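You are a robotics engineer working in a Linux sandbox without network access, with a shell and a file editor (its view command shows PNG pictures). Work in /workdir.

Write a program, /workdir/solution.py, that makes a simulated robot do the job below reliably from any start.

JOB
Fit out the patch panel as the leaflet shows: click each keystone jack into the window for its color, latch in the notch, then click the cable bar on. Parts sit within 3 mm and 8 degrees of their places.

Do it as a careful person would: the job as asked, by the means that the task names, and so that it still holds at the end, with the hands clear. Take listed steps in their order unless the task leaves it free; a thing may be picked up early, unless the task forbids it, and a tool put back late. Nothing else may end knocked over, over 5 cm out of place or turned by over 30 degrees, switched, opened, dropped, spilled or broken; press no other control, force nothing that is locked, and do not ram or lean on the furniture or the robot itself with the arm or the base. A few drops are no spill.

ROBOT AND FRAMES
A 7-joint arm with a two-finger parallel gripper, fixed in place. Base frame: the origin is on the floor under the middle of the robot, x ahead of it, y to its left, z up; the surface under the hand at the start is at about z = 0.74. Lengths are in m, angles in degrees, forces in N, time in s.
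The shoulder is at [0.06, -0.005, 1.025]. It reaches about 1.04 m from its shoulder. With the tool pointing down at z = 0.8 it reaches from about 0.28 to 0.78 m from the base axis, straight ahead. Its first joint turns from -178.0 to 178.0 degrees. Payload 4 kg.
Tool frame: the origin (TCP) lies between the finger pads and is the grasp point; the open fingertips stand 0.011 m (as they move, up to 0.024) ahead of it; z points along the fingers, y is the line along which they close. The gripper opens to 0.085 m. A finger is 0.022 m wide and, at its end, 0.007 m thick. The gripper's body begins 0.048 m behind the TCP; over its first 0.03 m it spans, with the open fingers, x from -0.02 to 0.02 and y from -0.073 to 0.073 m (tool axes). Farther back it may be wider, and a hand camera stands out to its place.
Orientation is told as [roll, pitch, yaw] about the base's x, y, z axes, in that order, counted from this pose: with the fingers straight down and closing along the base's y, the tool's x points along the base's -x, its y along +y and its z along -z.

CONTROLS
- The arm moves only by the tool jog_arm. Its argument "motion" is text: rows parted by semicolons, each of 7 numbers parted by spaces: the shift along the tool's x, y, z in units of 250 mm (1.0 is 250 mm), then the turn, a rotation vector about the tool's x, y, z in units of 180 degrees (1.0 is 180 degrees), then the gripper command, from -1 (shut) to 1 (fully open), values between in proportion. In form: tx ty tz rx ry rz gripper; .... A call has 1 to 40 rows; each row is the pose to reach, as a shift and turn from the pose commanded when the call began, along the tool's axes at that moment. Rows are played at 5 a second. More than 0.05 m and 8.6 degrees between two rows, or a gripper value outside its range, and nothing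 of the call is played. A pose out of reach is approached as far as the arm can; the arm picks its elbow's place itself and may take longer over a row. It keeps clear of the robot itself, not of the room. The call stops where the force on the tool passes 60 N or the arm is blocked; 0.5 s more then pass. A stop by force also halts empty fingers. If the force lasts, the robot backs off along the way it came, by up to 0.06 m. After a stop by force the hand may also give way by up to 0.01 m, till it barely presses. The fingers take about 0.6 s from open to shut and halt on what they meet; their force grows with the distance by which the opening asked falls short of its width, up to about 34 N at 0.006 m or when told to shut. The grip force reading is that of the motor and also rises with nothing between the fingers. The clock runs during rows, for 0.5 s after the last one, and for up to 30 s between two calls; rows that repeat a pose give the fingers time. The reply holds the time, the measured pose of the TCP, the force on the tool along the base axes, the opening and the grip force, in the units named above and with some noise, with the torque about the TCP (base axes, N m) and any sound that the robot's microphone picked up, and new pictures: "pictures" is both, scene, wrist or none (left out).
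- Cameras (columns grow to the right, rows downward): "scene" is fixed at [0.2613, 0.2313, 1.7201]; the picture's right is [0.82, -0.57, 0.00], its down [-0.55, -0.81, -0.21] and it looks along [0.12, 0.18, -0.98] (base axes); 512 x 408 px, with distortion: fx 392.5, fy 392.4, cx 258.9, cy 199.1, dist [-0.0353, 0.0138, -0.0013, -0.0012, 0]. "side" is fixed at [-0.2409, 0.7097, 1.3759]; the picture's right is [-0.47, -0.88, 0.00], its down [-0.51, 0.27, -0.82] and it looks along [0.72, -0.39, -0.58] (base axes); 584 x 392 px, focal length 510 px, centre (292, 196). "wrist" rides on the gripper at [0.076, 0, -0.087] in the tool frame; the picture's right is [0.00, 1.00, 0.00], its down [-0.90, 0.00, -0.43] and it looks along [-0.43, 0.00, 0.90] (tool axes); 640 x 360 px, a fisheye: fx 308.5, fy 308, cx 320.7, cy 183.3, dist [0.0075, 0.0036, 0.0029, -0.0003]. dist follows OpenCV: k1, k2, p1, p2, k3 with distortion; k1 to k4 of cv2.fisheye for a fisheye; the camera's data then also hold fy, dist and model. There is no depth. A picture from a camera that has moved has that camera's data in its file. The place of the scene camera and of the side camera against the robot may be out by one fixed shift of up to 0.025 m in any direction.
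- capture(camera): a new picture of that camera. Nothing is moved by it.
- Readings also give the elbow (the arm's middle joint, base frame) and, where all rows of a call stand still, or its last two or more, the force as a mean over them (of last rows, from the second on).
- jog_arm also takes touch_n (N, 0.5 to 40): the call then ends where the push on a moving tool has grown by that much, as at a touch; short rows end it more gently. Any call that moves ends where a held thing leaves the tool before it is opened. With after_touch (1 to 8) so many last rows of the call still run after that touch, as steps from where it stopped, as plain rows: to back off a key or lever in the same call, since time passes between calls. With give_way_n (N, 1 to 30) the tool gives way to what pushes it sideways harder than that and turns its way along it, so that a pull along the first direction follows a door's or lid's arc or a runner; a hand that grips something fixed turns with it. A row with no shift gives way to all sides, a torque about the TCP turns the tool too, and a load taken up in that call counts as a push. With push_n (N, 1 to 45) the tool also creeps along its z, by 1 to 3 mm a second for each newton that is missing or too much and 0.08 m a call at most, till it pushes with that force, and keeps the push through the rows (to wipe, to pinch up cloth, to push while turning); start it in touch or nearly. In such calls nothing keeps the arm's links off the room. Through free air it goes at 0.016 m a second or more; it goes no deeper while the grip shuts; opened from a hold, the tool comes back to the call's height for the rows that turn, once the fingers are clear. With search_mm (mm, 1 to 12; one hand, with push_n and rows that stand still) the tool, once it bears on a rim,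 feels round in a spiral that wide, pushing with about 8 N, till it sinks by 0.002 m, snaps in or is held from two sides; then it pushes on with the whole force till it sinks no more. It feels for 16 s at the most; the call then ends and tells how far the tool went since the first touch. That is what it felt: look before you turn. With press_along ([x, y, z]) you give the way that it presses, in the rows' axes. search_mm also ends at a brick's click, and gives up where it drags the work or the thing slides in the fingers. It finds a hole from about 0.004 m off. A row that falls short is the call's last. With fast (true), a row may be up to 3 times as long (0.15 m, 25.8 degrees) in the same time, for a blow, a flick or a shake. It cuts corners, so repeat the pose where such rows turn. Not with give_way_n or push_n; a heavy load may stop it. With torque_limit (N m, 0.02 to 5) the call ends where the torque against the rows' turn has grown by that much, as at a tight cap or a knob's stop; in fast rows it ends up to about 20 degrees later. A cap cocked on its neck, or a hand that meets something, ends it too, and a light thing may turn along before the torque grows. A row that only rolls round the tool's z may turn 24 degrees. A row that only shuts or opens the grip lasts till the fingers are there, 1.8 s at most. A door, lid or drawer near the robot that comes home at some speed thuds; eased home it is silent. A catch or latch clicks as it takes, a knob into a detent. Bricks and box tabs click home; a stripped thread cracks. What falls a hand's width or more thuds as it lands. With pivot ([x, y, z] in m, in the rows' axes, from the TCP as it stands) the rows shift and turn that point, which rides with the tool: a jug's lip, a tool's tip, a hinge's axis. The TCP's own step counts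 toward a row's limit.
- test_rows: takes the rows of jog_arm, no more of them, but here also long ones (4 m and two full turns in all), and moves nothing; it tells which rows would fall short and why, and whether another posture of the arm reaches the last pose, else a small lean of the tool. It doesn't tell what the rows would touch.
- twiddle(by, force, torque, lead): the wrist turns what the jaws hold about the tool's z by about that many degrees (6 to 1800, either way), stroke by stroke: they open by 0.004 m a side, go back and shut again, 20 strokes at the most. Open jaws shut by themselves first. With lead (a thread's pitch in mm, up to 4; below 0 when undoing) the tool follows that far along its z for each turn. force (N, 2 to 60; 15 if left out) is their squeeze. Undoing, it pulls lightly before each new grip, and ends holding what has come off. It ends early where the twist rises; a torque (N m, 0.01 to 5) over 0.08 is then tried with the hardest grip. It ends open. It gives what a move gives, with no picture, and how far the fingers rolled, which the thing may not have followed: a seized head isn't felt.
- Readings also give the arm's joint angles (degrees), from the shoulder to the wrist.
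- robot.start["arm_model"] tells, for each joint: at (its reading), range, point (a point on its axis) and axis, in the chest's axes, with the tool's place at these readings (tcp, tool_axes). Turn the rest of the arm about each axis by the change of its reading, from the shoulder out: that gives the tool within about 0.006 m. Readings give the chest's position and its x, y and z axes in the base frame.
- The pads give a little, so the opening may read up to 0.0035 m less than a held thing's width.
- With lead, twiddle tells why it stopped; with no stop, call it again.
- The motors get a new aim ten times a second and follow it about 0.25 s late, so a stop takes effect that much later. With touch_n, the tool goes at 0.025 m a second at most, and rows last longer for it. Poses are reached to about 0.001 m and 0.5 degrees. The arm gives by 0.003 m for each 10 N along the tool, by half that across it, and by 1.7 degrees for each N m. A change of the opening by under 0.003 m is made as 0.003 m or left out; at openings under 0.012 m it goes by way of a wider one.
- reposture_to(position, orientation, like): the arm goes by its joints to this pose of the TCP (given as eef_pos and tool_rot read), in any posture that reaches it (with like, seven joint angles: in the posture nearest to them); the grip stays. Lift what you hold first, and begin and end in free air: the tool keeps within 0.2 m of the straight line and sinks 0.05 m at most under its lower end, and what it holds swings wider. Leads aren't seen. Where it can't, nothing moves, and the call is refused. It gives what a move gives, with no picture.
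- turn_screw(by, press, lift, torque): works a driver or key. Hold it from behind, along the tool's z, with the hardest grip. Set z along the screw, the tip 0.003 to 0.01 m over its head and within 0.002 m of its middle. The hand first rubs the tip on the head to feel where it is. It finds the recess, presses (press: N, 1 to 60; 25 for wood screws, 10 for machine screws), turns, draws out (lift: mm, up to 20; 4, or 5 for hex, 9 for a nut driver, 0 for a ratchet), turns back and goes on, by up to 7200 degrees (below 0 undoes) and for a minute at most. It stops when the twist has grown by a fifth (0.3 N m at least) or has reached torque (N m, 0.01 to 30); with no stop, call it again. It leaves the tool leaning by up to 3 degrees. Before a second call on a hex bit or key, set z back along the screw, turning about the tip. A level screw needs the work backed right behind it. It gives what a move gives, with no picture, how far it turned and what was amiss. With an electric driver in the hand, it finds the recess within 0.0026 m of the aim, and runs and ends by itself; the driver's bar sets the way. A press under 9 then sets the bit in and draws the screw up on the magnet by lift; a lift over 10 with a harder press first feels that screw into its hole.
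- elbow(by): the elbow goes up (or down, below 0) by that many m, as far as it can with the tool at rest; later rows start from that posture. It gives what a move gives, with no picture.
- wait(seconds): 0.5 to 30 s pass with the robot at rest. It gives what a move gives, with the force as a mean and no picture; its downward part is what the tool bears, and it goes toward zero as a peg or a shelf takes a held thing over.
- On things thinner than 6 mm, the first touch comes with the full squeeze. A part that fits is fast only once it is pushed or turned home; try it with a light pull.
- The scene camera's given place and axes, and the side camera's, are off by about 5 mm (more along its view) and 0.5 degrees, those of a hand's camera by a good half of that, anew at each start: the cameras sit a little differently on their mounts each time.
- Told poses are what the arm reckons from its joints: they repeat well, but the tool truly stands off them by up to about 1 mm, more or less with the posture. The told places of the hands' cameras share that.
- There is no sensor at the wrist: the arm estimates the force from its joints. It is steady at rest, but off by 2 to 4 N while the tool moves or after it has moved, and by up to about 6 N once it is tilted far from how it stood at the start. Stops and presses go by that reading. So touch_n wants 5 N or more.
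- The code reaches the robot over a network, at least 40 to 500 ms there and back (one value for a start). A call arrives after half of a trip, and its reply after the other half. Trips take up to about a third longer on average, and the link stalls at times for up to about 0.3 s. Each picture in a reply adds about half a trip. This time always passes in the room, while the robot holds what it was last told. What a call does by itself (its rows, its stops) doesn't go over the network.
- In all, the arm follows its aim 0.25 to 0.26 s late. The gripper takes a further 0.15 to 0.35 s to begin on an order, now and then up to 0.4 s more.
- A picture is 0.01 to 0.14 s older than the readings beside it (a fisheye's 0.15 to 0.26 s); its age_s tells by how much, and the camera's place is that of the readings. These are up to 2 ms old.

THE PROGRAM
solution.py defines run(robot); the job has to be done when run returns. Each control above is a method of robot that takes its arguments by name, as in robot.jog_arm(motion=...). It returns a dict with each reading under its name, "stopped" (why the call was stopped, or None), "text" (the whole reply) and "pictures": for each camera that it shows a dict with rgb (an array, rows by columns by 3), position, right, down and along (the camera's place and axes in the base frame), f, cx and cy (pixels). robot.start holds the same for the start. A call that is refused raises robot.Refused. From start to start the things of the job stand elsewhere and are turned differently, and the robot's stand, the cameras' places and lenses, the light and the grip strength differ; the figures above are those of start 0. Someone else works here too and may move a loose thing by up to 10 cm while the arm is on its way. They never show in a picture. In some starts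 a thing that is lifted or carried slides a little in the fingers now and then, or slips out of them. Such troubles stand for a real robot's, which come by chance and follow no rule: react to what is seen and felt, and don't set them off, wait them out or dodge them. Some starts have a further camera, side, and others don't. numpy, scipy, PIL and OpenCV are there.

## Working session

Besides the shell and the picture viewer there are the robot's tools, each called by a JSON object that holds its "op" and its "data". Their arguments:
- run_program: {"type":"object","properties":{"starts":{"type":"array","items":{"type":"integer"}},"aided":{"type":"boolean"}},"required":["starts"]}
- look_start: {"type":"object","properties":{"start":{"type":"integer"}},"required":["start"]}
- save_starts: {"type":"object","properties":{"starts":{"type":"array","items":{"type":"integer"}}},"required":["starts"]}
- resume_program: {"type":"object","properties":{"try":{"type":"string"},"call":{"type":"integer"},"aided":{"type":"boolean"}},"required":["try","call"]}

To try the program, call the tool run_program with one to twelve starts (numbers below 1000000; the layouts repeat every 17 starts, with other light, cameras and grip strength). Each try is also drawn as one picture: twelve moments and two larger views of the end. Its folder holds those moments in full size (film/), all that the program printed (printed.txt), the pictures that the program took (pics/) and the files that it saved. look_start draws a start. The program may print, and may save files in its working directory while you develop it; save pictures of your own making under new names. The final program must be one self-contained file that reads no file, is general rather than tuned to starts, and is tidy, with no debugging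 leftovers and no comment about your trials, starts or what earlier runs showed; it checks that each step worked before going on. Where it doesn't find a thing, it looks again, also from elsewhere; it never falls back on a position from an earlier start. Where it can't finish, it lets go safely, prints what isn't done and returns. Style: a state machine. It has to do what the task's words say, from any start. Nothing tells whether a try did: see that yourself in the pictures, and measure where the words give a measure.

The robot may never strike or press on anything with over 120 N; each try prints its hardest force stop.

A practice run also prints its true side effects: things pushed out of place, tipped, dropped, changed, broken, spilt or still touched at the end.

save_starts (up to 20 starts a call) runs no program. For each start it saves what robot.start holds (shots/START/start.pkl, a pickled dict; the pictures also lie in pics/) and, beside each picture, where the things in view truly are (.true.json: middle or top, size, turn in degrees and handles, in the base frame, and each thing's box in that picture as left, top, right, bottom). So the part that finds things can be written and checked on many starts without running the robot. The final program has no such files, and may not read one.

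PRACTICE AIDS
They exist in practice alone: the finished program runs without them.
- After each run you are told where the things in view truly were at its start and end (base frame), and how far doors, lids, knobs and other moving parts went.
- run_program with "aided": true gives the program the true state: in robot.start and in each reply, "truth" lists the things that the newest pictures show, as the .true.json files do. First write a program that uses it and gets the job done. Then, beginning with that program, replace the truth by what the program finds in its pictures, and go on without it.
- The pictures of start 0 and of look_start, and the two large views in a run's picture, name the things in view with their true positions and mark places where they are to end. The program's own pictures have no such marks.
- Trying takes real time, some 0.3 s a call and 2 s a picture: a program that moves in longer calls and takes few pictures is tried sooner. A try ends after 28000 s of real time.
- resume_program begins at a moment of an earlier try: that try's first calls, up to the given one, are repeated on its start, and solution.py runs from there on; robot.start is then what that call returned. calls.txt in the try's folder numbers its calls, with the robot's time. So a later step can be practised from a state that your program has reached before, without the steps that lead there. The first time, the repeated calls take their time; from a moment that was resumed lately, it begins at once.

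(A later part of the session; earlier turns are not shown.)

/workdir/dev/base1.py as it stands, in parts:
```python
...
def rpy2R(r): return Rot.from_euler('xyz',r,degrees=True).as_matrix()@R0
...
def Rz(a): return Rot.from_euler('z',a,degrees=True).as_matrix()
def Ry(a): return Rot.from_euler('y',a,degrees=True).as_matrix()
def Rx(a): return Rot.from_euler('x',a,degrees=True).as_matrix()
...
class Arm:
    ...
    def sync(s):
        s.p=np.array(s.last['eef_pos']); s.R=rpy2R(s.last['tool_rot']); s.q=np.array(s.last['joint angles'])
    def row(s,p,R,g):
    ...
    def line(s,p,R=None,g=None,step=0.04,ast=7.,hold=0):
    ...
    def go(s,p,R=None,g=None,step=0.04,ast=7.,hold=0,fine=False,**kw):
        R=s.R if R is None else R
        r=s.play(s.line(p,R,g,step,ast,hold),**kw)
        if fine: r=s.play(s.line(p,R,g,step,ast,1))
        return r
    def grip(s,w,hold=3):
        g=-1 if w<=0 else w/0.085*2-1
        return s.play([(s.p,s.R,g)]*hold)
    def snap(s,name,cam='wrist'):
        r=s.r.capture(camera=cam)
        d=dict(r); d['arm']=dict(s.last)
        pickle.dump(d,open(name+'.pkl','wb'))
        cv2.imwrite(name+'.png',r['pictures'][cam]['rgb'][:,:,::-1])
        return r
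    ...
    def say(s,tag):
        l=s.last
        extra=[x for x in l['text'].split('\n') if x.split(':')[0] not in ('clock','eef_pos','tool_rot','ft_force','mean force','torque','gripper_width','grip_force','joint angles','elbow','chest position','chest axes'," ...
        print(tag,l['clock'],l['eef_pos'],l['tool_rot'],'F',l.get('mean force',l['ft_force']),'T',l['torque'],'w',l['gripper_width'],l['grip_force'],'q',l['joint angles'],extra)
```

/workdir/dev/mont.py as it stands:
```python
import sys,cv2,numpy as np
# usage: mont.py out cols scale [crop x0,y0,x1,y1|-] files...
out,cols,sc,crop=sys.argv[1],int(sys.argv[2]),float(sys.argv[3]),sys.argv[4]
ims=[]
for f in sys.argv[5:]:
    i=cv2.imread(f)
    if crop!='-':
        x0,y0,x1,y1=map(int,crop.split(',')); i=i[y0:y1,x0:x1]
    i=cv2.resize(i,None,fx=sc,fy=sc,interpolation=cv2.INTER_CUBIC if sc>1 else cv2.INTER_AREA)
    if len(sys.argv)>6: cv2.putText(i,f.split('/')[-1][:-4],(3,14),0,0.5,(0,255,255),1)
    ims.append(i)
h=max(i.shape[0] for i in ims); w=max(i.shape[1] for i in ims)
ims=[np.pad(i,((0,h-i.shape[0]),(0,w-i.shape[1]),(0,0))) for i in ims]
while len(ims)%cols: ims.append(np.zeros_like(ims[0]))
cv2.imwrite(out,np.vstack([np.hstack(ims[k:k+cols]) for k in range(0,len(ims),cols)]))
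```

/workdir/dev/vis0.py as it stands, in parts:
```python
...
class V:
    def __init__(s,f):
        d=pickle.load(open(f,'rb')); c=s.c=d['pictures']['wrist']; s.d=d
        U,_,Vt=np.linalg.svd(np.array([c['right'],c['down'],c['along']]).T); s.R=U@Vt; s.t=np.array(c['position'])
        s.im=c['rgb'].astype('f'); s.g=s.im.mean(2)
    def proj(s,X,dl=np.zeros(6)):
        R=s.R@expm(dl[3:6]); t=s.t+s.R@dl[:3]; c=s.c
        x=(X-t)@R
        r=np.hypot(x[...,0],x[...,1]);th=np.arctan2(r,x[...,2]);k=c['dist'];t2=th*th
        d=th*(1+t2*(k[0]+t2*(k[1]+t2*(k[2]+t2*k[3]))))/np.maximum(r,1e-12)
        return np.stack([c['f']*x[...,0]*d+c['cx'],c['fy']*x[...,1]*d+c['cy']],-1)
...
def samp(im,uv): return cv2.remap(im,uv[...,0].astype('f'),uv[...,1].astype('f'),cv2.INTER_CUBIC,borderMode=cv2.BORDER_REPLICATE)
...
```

View /tmp/a.png

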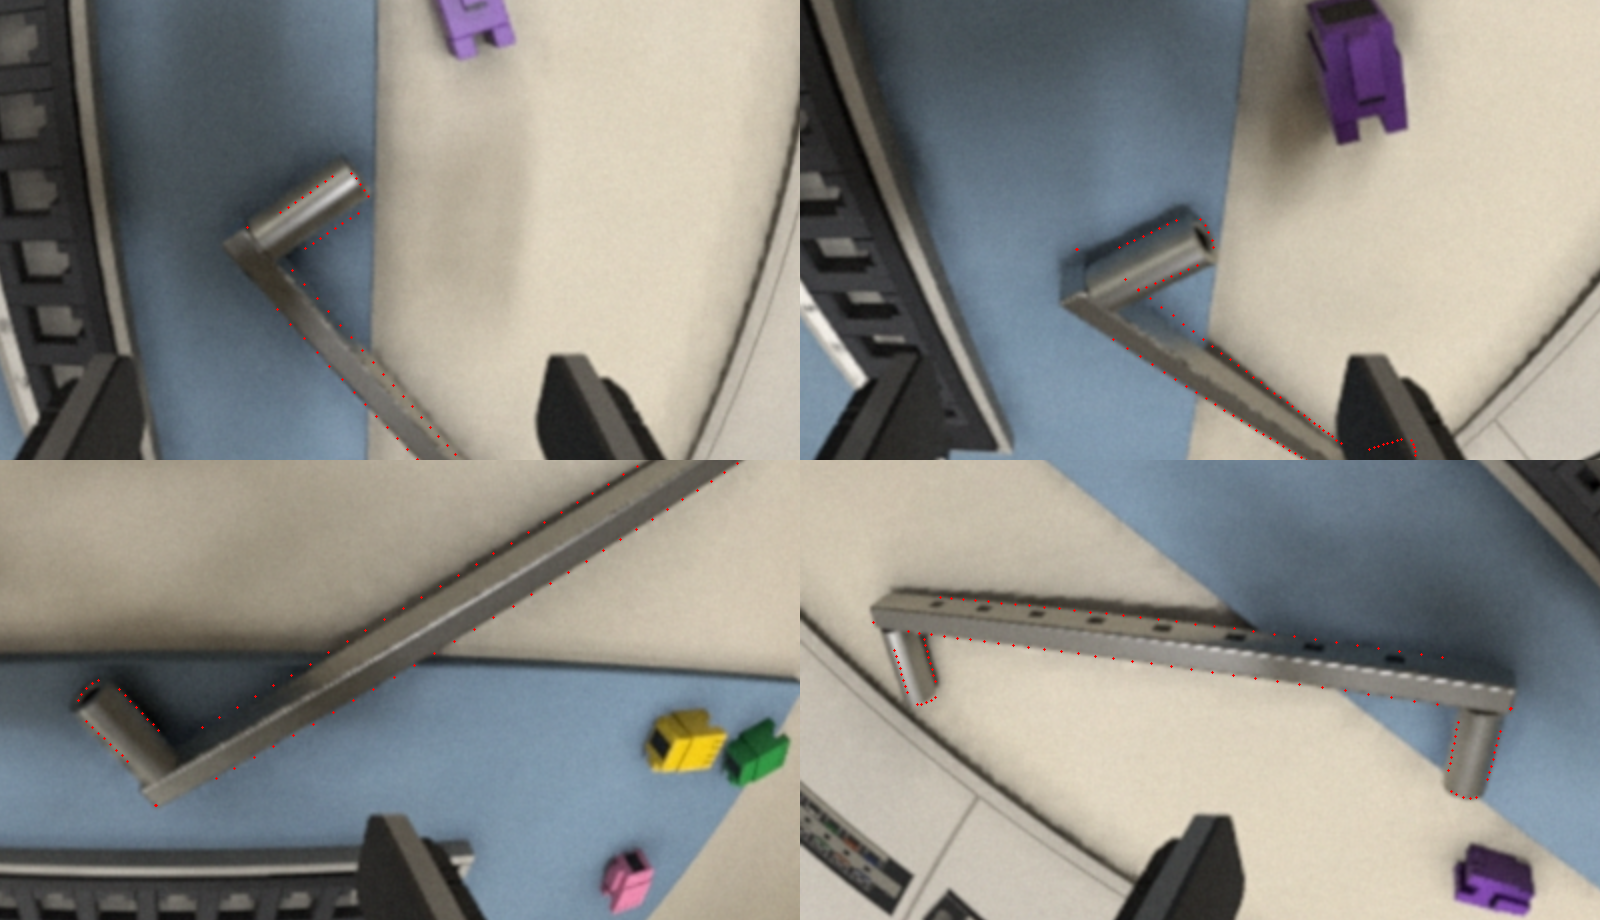

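```bash
cd /workdir; cat > /tmp/t.py <<'EOF'
exec(open('dev/vis0.py').read())
dl=np.load('/tmp/dl0.npy')
vs=[V('runs/011_start0/c%02d.pkl'%k) for k in range(8)]
t=np.array([0.57038,0.50243,0.7515]);R=Rz(-9)@Ry(2.3)@Rx(90)
out=[]
for k in(0,2,4,5,6,7):
    v=vs[k];u,w=np.meshgrid(np.arange(-.13,.13,.00028),np.arange(.052,-.008,-.00028))
    im=samp(v.im,v.proj(t+np.stack([u,0*u+.0075,w],-1)@R.T,dl)).clip(0,255).astype('u1')
    for x in range(-120,130,10): cv2.putText(im,str(x),(int((x+130)/.28)-10,10),0,.33,(255,0,0)); cv2.line(im,(int((x+130)/.28),12),(int((x+130)/.28),20),(255,0,0))
    for y in range(0,50,5): cv2.putText(im,str(y),(440,int((52-y)/.28)+4),0,.33,(255,0,0)); cv2.line(im,(460,int((52-y)/.28)),(470,int((52-y)/.28)),(255,0,0))
    out.append(im)
cv2.imwrite('/tmp/a.png',np.hstack([np.vstack(out[:3]),np.vstack(out[3:])])[:,:,::-1])
EOF
python3 /tmp/t.py
```

```text
(no output)
```

View /tmp/a.png

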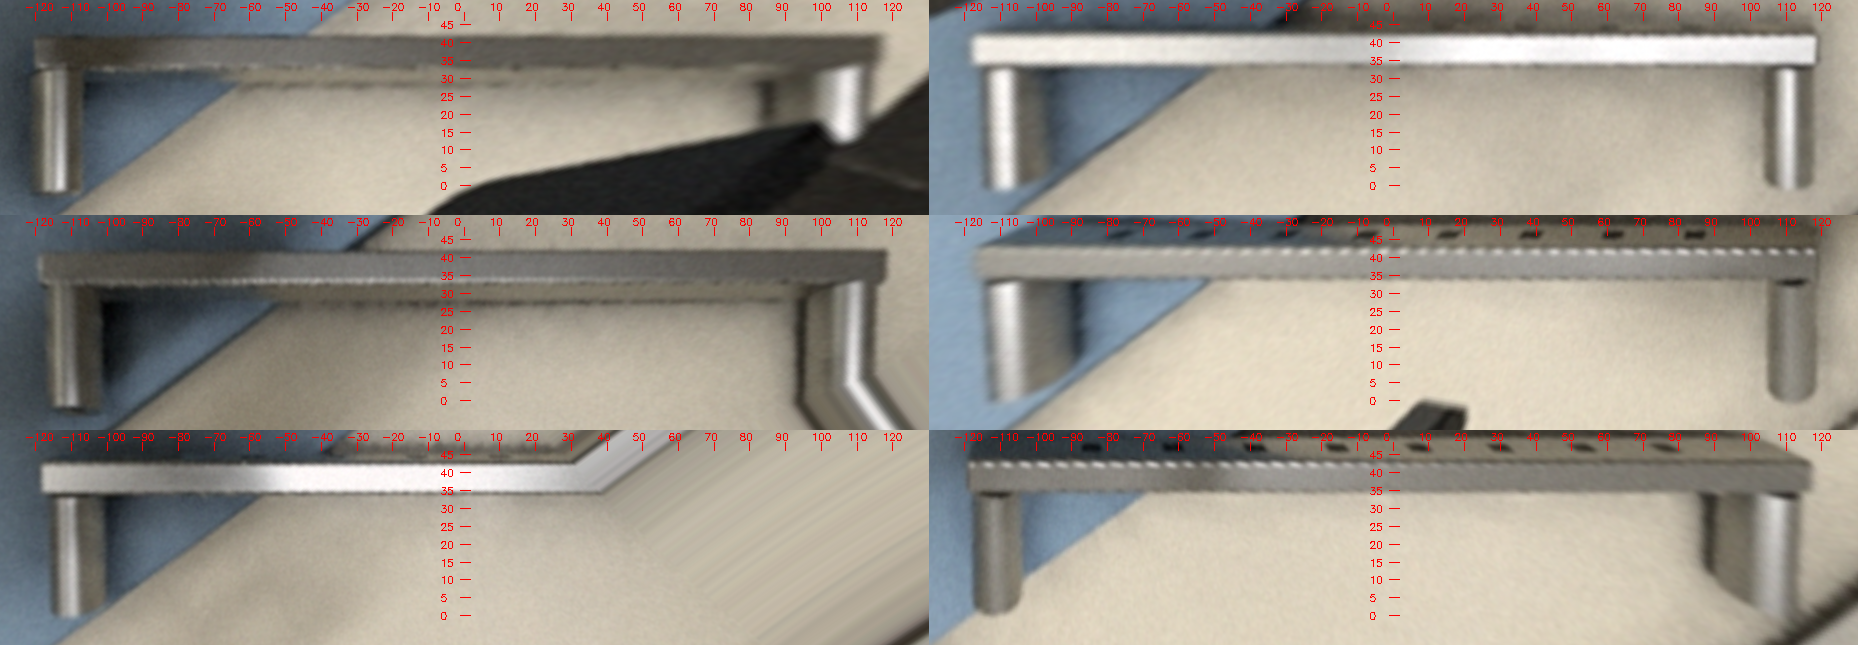

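```bash
cd /workdir; cat > /tmp/t.py <<'EOF'
exec(open('dev/vis0.py').read())
out=[]
for n,ax in(('side3',0),('side',1),('side2',1)):
    d=pickle.load(open(f'runs/005_start0/{n}.pkl','rb'));c=d['pictures']['side'];a=d['arm'];R=rpy2R(a['tool_rot'])
    u,w=np.meshgrid(np.arange(-.11,.12,.0004),np.arange(-.22,.04,.0004))
    X=np.zeros(u.shape+(3,));X[...,ax]=u;X[...,2]=w
    x=(X@R.T+a['eef_pos']-c['position'])@np.array([c['right'],c['down'],c['along']]).T
    uv=x[...,:2]/x[...,2:]*c['f']+[c['cx'],c['cy']]
    im=(255*(samp(c['rgb'],uv)/255)**.6).astype('u1')
    for k in range(-100,120,20): cv2.putText(im,str(k),(int((k+110)/.4)-10,10),0,.35,(255,0,0)); im[::4,int((k+110)/.4)]=(255,0,0)
    for k in range(-200,40,20): cv2.putText(im,str(k),(0,int((k+220)/.4)),0,.35,(255,0,0)); im[int((k+220)/.4),::4]=(255,0,0)
    print(R.T@(a['eef_pos']-c['position']))
    out.append(im)
cv2.imwrite('/tmp/a.png',np.hstack(out)[:,:,::-1])
EOF
python3 /tmp/t.py;  cat dev/base1.py > solution.py; cat >> solution.py <<'EOF'
def run(robot):
    a=Arm(robot)
    c=robot.start['pictures']['side']; p=np.array([0.20,0.47,1.03])
    v=p-c['position']; v/=np.linalg.norm(v)
    s=np.cross(UP,v); s/=np.linalg.norm(s); dn=np.cross(s,v); dn*=-np.sign(dn[2])
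    p=p+dn*.08
    for nm,y in(('x',v),('y',s)):
        R=np.array([np.cross(y,dn),y,dn]).T
        for w in(.03,.085):
            a.go(p,R,g=w/.085*2-1,hold=4); a.say(nm); a.snap('h%s%d'%(nm,w*1000),'side')
EOF
```

```text
[0.13571262 0.72227797 0.52607041]
[-0.71846232  0.13778927  0.5309413 ]
[-0.71746489  0.1374334   0.5321937 ]
```

{"op": "run_program", "data": {"starts": [0]}}

```text
start 0: the program ran to its end; ended at 15 s after 8 calls; force stops 0; side effects: none; picture: runs/012_start0/film.png
truly, at the start (base frame, m): blue keystone middle [0.339, 0.318, 0.756], turned 96.0 degrees; orange keystone middle [0.201, 0.457, 0.756], turned 12.0 degrees; green keystone middle [0.643, 0.299, 0.756], turned 167.0 degrees; white keystone middle [0.249, 0.427, 0.756], turned 34.0 degrees; red keystone middle [0.308, 0.713, 0.751], turned 16.0 degrees; yellow keystone middle [0.606, 0.347, 0.756], turned 144.0 degrees; purple keystone middle [0.445, 0.58, 0.751], turned 65.0 degrees; pink keystone middle [0.558, 0.27, 0.756], turned 65.0 degrees; cable bar middle [0.566, 0.483, 0.752], turned -9.0 degrees; panel kit board middle [0.385, 0.428, 0.748], turned -45.0 degrees; patch panel middle [0.396, 0.438, 0.759], turned -45.0 degrees
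truly, at the end (base frame, m): blue keystone middle [0.339, 0.318, 0.756], turned 96.0 degrees; orange keystone middle [0.201, 0.457, 0.756], turned 12.0 degrees; green keystone middle [0.643, 0.299, 0.756], turned 167.0 degrees; white keystone middle [0.249, 0.427, 0.756], turned 34.0 degrees; red keystone middle [0.308, 0.713, 0.751], turned 16.0 degrees; yellow keystone middle [0.606, 0.347, 0.756], turned 144.0 degrees; purple keystone middle [0.445, 0.58, 0.751], turned 65.0 degrees; pink keystone middle [0.558, 0.27, 0.756], turned 65.0 degrees; cable bar middle [0.566, 0.483, 0.752], turned -9.0 degrees; patch panel middle [0.396, 0.438, 0.759], turned -45.0 degrees; panel kit board middle [0.385, 0.428, 0.748], turned -45.0 degrees
x 5.8 [0.1602, 0.4919, 0.9636] [-34.6, 0.0, -118.3] F [0.64, -2.86, 1.06] T [0.14, -0.12, -0.12] w 0.0297 0.1 q [42.0, 33.4, -25.0, 90.8, -24.7, 59.7, 11.4] []
x 8.0 [0.1599, 0.4916, 0.9645] [-34.6, 0.0, -118.8] F [0.72, -1.88, 1.05] T [-0.06, -0.13, 0.01] w 0.0847 0.1 q [42.0, 33.2, -24.9, 91.1, -24.9, 59.5, 11.1] []
y 12.4 [0.1604, 0.4915, 0.9645] [-0.3, 34.7, -28.6] F [0.2, -1.29, 1.01] T [-0.06, 0.04, 0.14] w 0.0304 0.0 q [29.5, 39.7, -47.6, 90.1, -7.5, 56.4, 86.8] []
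y 14.5 [0.1605, 0.4922, 0.9642] [0.3, 34.6, -28.3] F [-0.09, -0.71, 0.81] T [-0.14, -0.07, 0.16] w 0.0847 0.1 q [29.4, 39.5, -47.8, 90.5, -7.5, 55.7, 87.0] []
```

```bash
cd /workdir; sed -i "s/(('side3',0),('side',1),('side2',1))/(('hx30',0),('hy30',1),('hy85',1))/; s/005_start0/012_start0/" /tmp/t.py; python3 /tmp/t.py
```

```text
[-0.00161119  0.60981448  0.08020622]
[-0.60974477  0.00093256  0.07818783]
[-0.60957413 -0.00162181  0.07963571]
```

View /tmp/a.png

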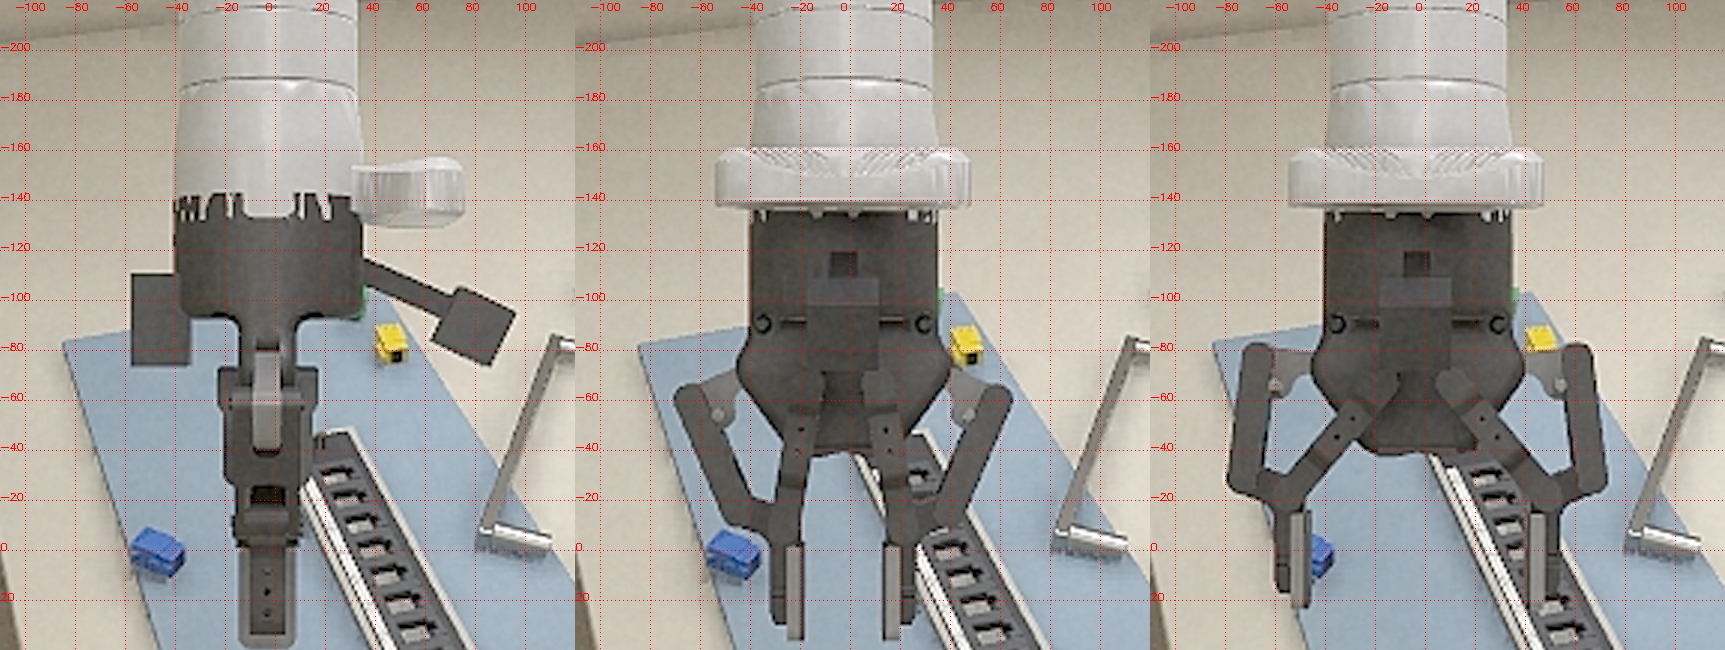

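```bash
cd /workdir; cat dev/base1.py > solution.py; cat >> solution.py <<'EOF'
def frame(z,y):
    z=z/np.linalg.norm(z); return np.array([np.cross(y,z),y,z]).T
def tr(a,cam='scene'): print([(x['centre'],x['tilt'],x['yaw'],x['foot_top_z']) for x in a.r.capture(camera=cam)['truth'] if 'bar' in x['name']])
def run(robot):
    a=Arm(robot)
    P=np.array([0.3969,0.43697,0.759]); Rp=Rz(-45.03)
    t=np.array([0.5701,0.5030,0.7515]);Rb=Rz(-9)@Ry(2.3)@Rx(90)
    th=np.radians(27); z=-np.array([0,np.cos(th),np.sin(th)])
    G=frame(z,np.array([1.,0,0]))
    if G[1,0]>0: G=frame(z,np.array([-1.,0,0]))
    gp=np.array([-.111,0,.015])+z*(.002-.024)
    R=Rb@G;p=t+Rb@gp
    a.go(p-R[:,2]*.04+[0,0,.03],R,g=.032/.085*2-1); a.go(p-R[:,2]*.02,step=.01,fine=True); a.go(p,R,step=.004,hold=1); a.say('at'); print(p); a.snap('at')
    a.grip(0); a.say('grip'); a.go(a.p+[0,0,.07],step=.008,hold=3); a.say('lift'); a.snap('lift'); a.snap('lifts','side'); tr(a,'side')
    # stand with the long axis radial, left of the panel
    Rs=Rp@Rz(90); S=P+Rp@[-.215,-.015,0]; S[2]=.748
    R=Rs@G;p=S+Rs@gp
    a.go(a.p+[0,0,.08],step=.02)
    a.go(p+[0,0,.12],R,step=.02,ast=5); a.say('over'); a.snap('over'); a.snap('overs','side'); tr(a,'side')
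    print(S)
EOF
```

```text
(no output)
```

{"op": "run_program", "data": {"starts": [0], "aided": true}}

```text
start 0: the program ran to its end; ended at 31 s after 16 calls; force stops 0; side effects: pp bar is still touched; picture: runs/013_start0/film.png
truly, at the start (base frame, m): blue keystone middle [0.339, 0.318, 0.756], turned 96.0 degrees; orange keystone middle [0.201, 0.457, 0.756], turned 12.0 degrees; green keystone middle [0.643, 0.299, 0.756], turned 167.0 degrees; white keystone middle [0.249, 0.427, 0.756], turned 34.0 degrees; red keystone middle [0.308, 0.713, 0.751], turned 16.0 degrees; yellow keystone middle [0.606, 0.347, 0.756], turned 144.0 degrees; purple keystone middle [0.445, 0.58, 0.751], turned 65.0 degrees; pink keystone middle [0.558, 0.27, 0.756], turned 65.0 degrees; cable bar middle [0.566, 0.483, 0.752], turned -9.0 degrees; panel kit board middle [0.385, 0.428, 0.748], turned -45.0 degrees; patch panel middle [0.396, 0.438, 0.759], turned -45.0 degrees
truly, at the end (base frame, m): blue keystone middle [0.339, 0.318, 0.756], turned 96.0 degrees; orange keystone middle [0.201, 0.457, 0.756], turned 12.0 degrees; green keystone middle [0.643, 0.299, 0.756], turned 167.0 degrees; white keystone middle [0.249, 0.427, 0.756], turned 33.0 degrees; red keystone middle [0.308, 0.713, 0.751], turned 16.0 degrees; yellow keystone middle [0.606, 0.347, 0.756], turned 144.0 degrees; purple keystone middle [0.445, 0.58, 0.751], turned 65.0 degrees; pink keystone middle [0.558, 0.27, 0.756], turned 65.0 degrees; cable bar middle [0.26, 0.559, 0.888], turned 32.0 degrees; panel kit board middle [0.385, 0.428, 0.748], turned -45.0 degrees; patch panel middle [0.396, 0.438, 0.759], turned -45.0 degrees
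at 15.2 [0.4575, 0.4964, 0.7755] [2.6, -26.9, 79.7] F [0.0, -3.0, 0.6] T [0.27, -0.01, 0.18] w 0.0315 0.0 q [47.8, 50.5, 8.8, 90.1, -55.1, 30.3, -96.6] []
[0.45742295 0.49554702 0.77554098]
grip 17.3 [0.4574, 0.4964, 0.7759] [2.6, -26.9, 79.7] F [-0.18, -2.48, 0.56] T [0.25, 0.02, 0.17] w 0.0147 33.3 q [47.8, 50.5, 8.8, 90.1, -55.1, 30.4, -96.6] []
lift 20.4 [0.457, 0.4959, 0.845] [2.7, -26.8, 79.6] F [-0.9, -2.42, -1.37] T [0.43, -0.08, 0.07] w 0.0147 33.8 q [51.2, 43.9, 14.5, 88.4, -49.2, 38.3, -105.3] []
[([0.564, 0.486, 0.797], 95, -8.0, [0.757, 0.836])]
STOP None ['out of reach, approached as far as the arm can: row 28 (row 28: joint 6 at its end (1 is at the shoulder); short by 0.008 m and 3.0 degrees)']
over 29.4 [0.1507, 0.5133, 0.8931] [-3.6, 60.8, 131.5] F [0.5, -0.8, -1.4] T [0.02, 0.06, 0.22] w 0.0147 33.9 q [107.4, 77.7, 42.1, 31.5, 6.3, 117.7, -125.2] ['out of reach, approached as far as the arm can: row 28 (row 28: joint 6 at its end (1 is at the shoulder); short by 0.008 m and 3.0 degrees)']
[([0.26, 0.559, 0.888], 8, 32.0, [0.864, 0.912])]
[0.23433951 0.57847649 0.748     ]
```

```bash
cd /workdir; python3 dev/mont.py /tmp/a.png 3 1 - runs/013_start0/{at,lift,over,lifts,overs}.png
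```

```text
(no output)
```

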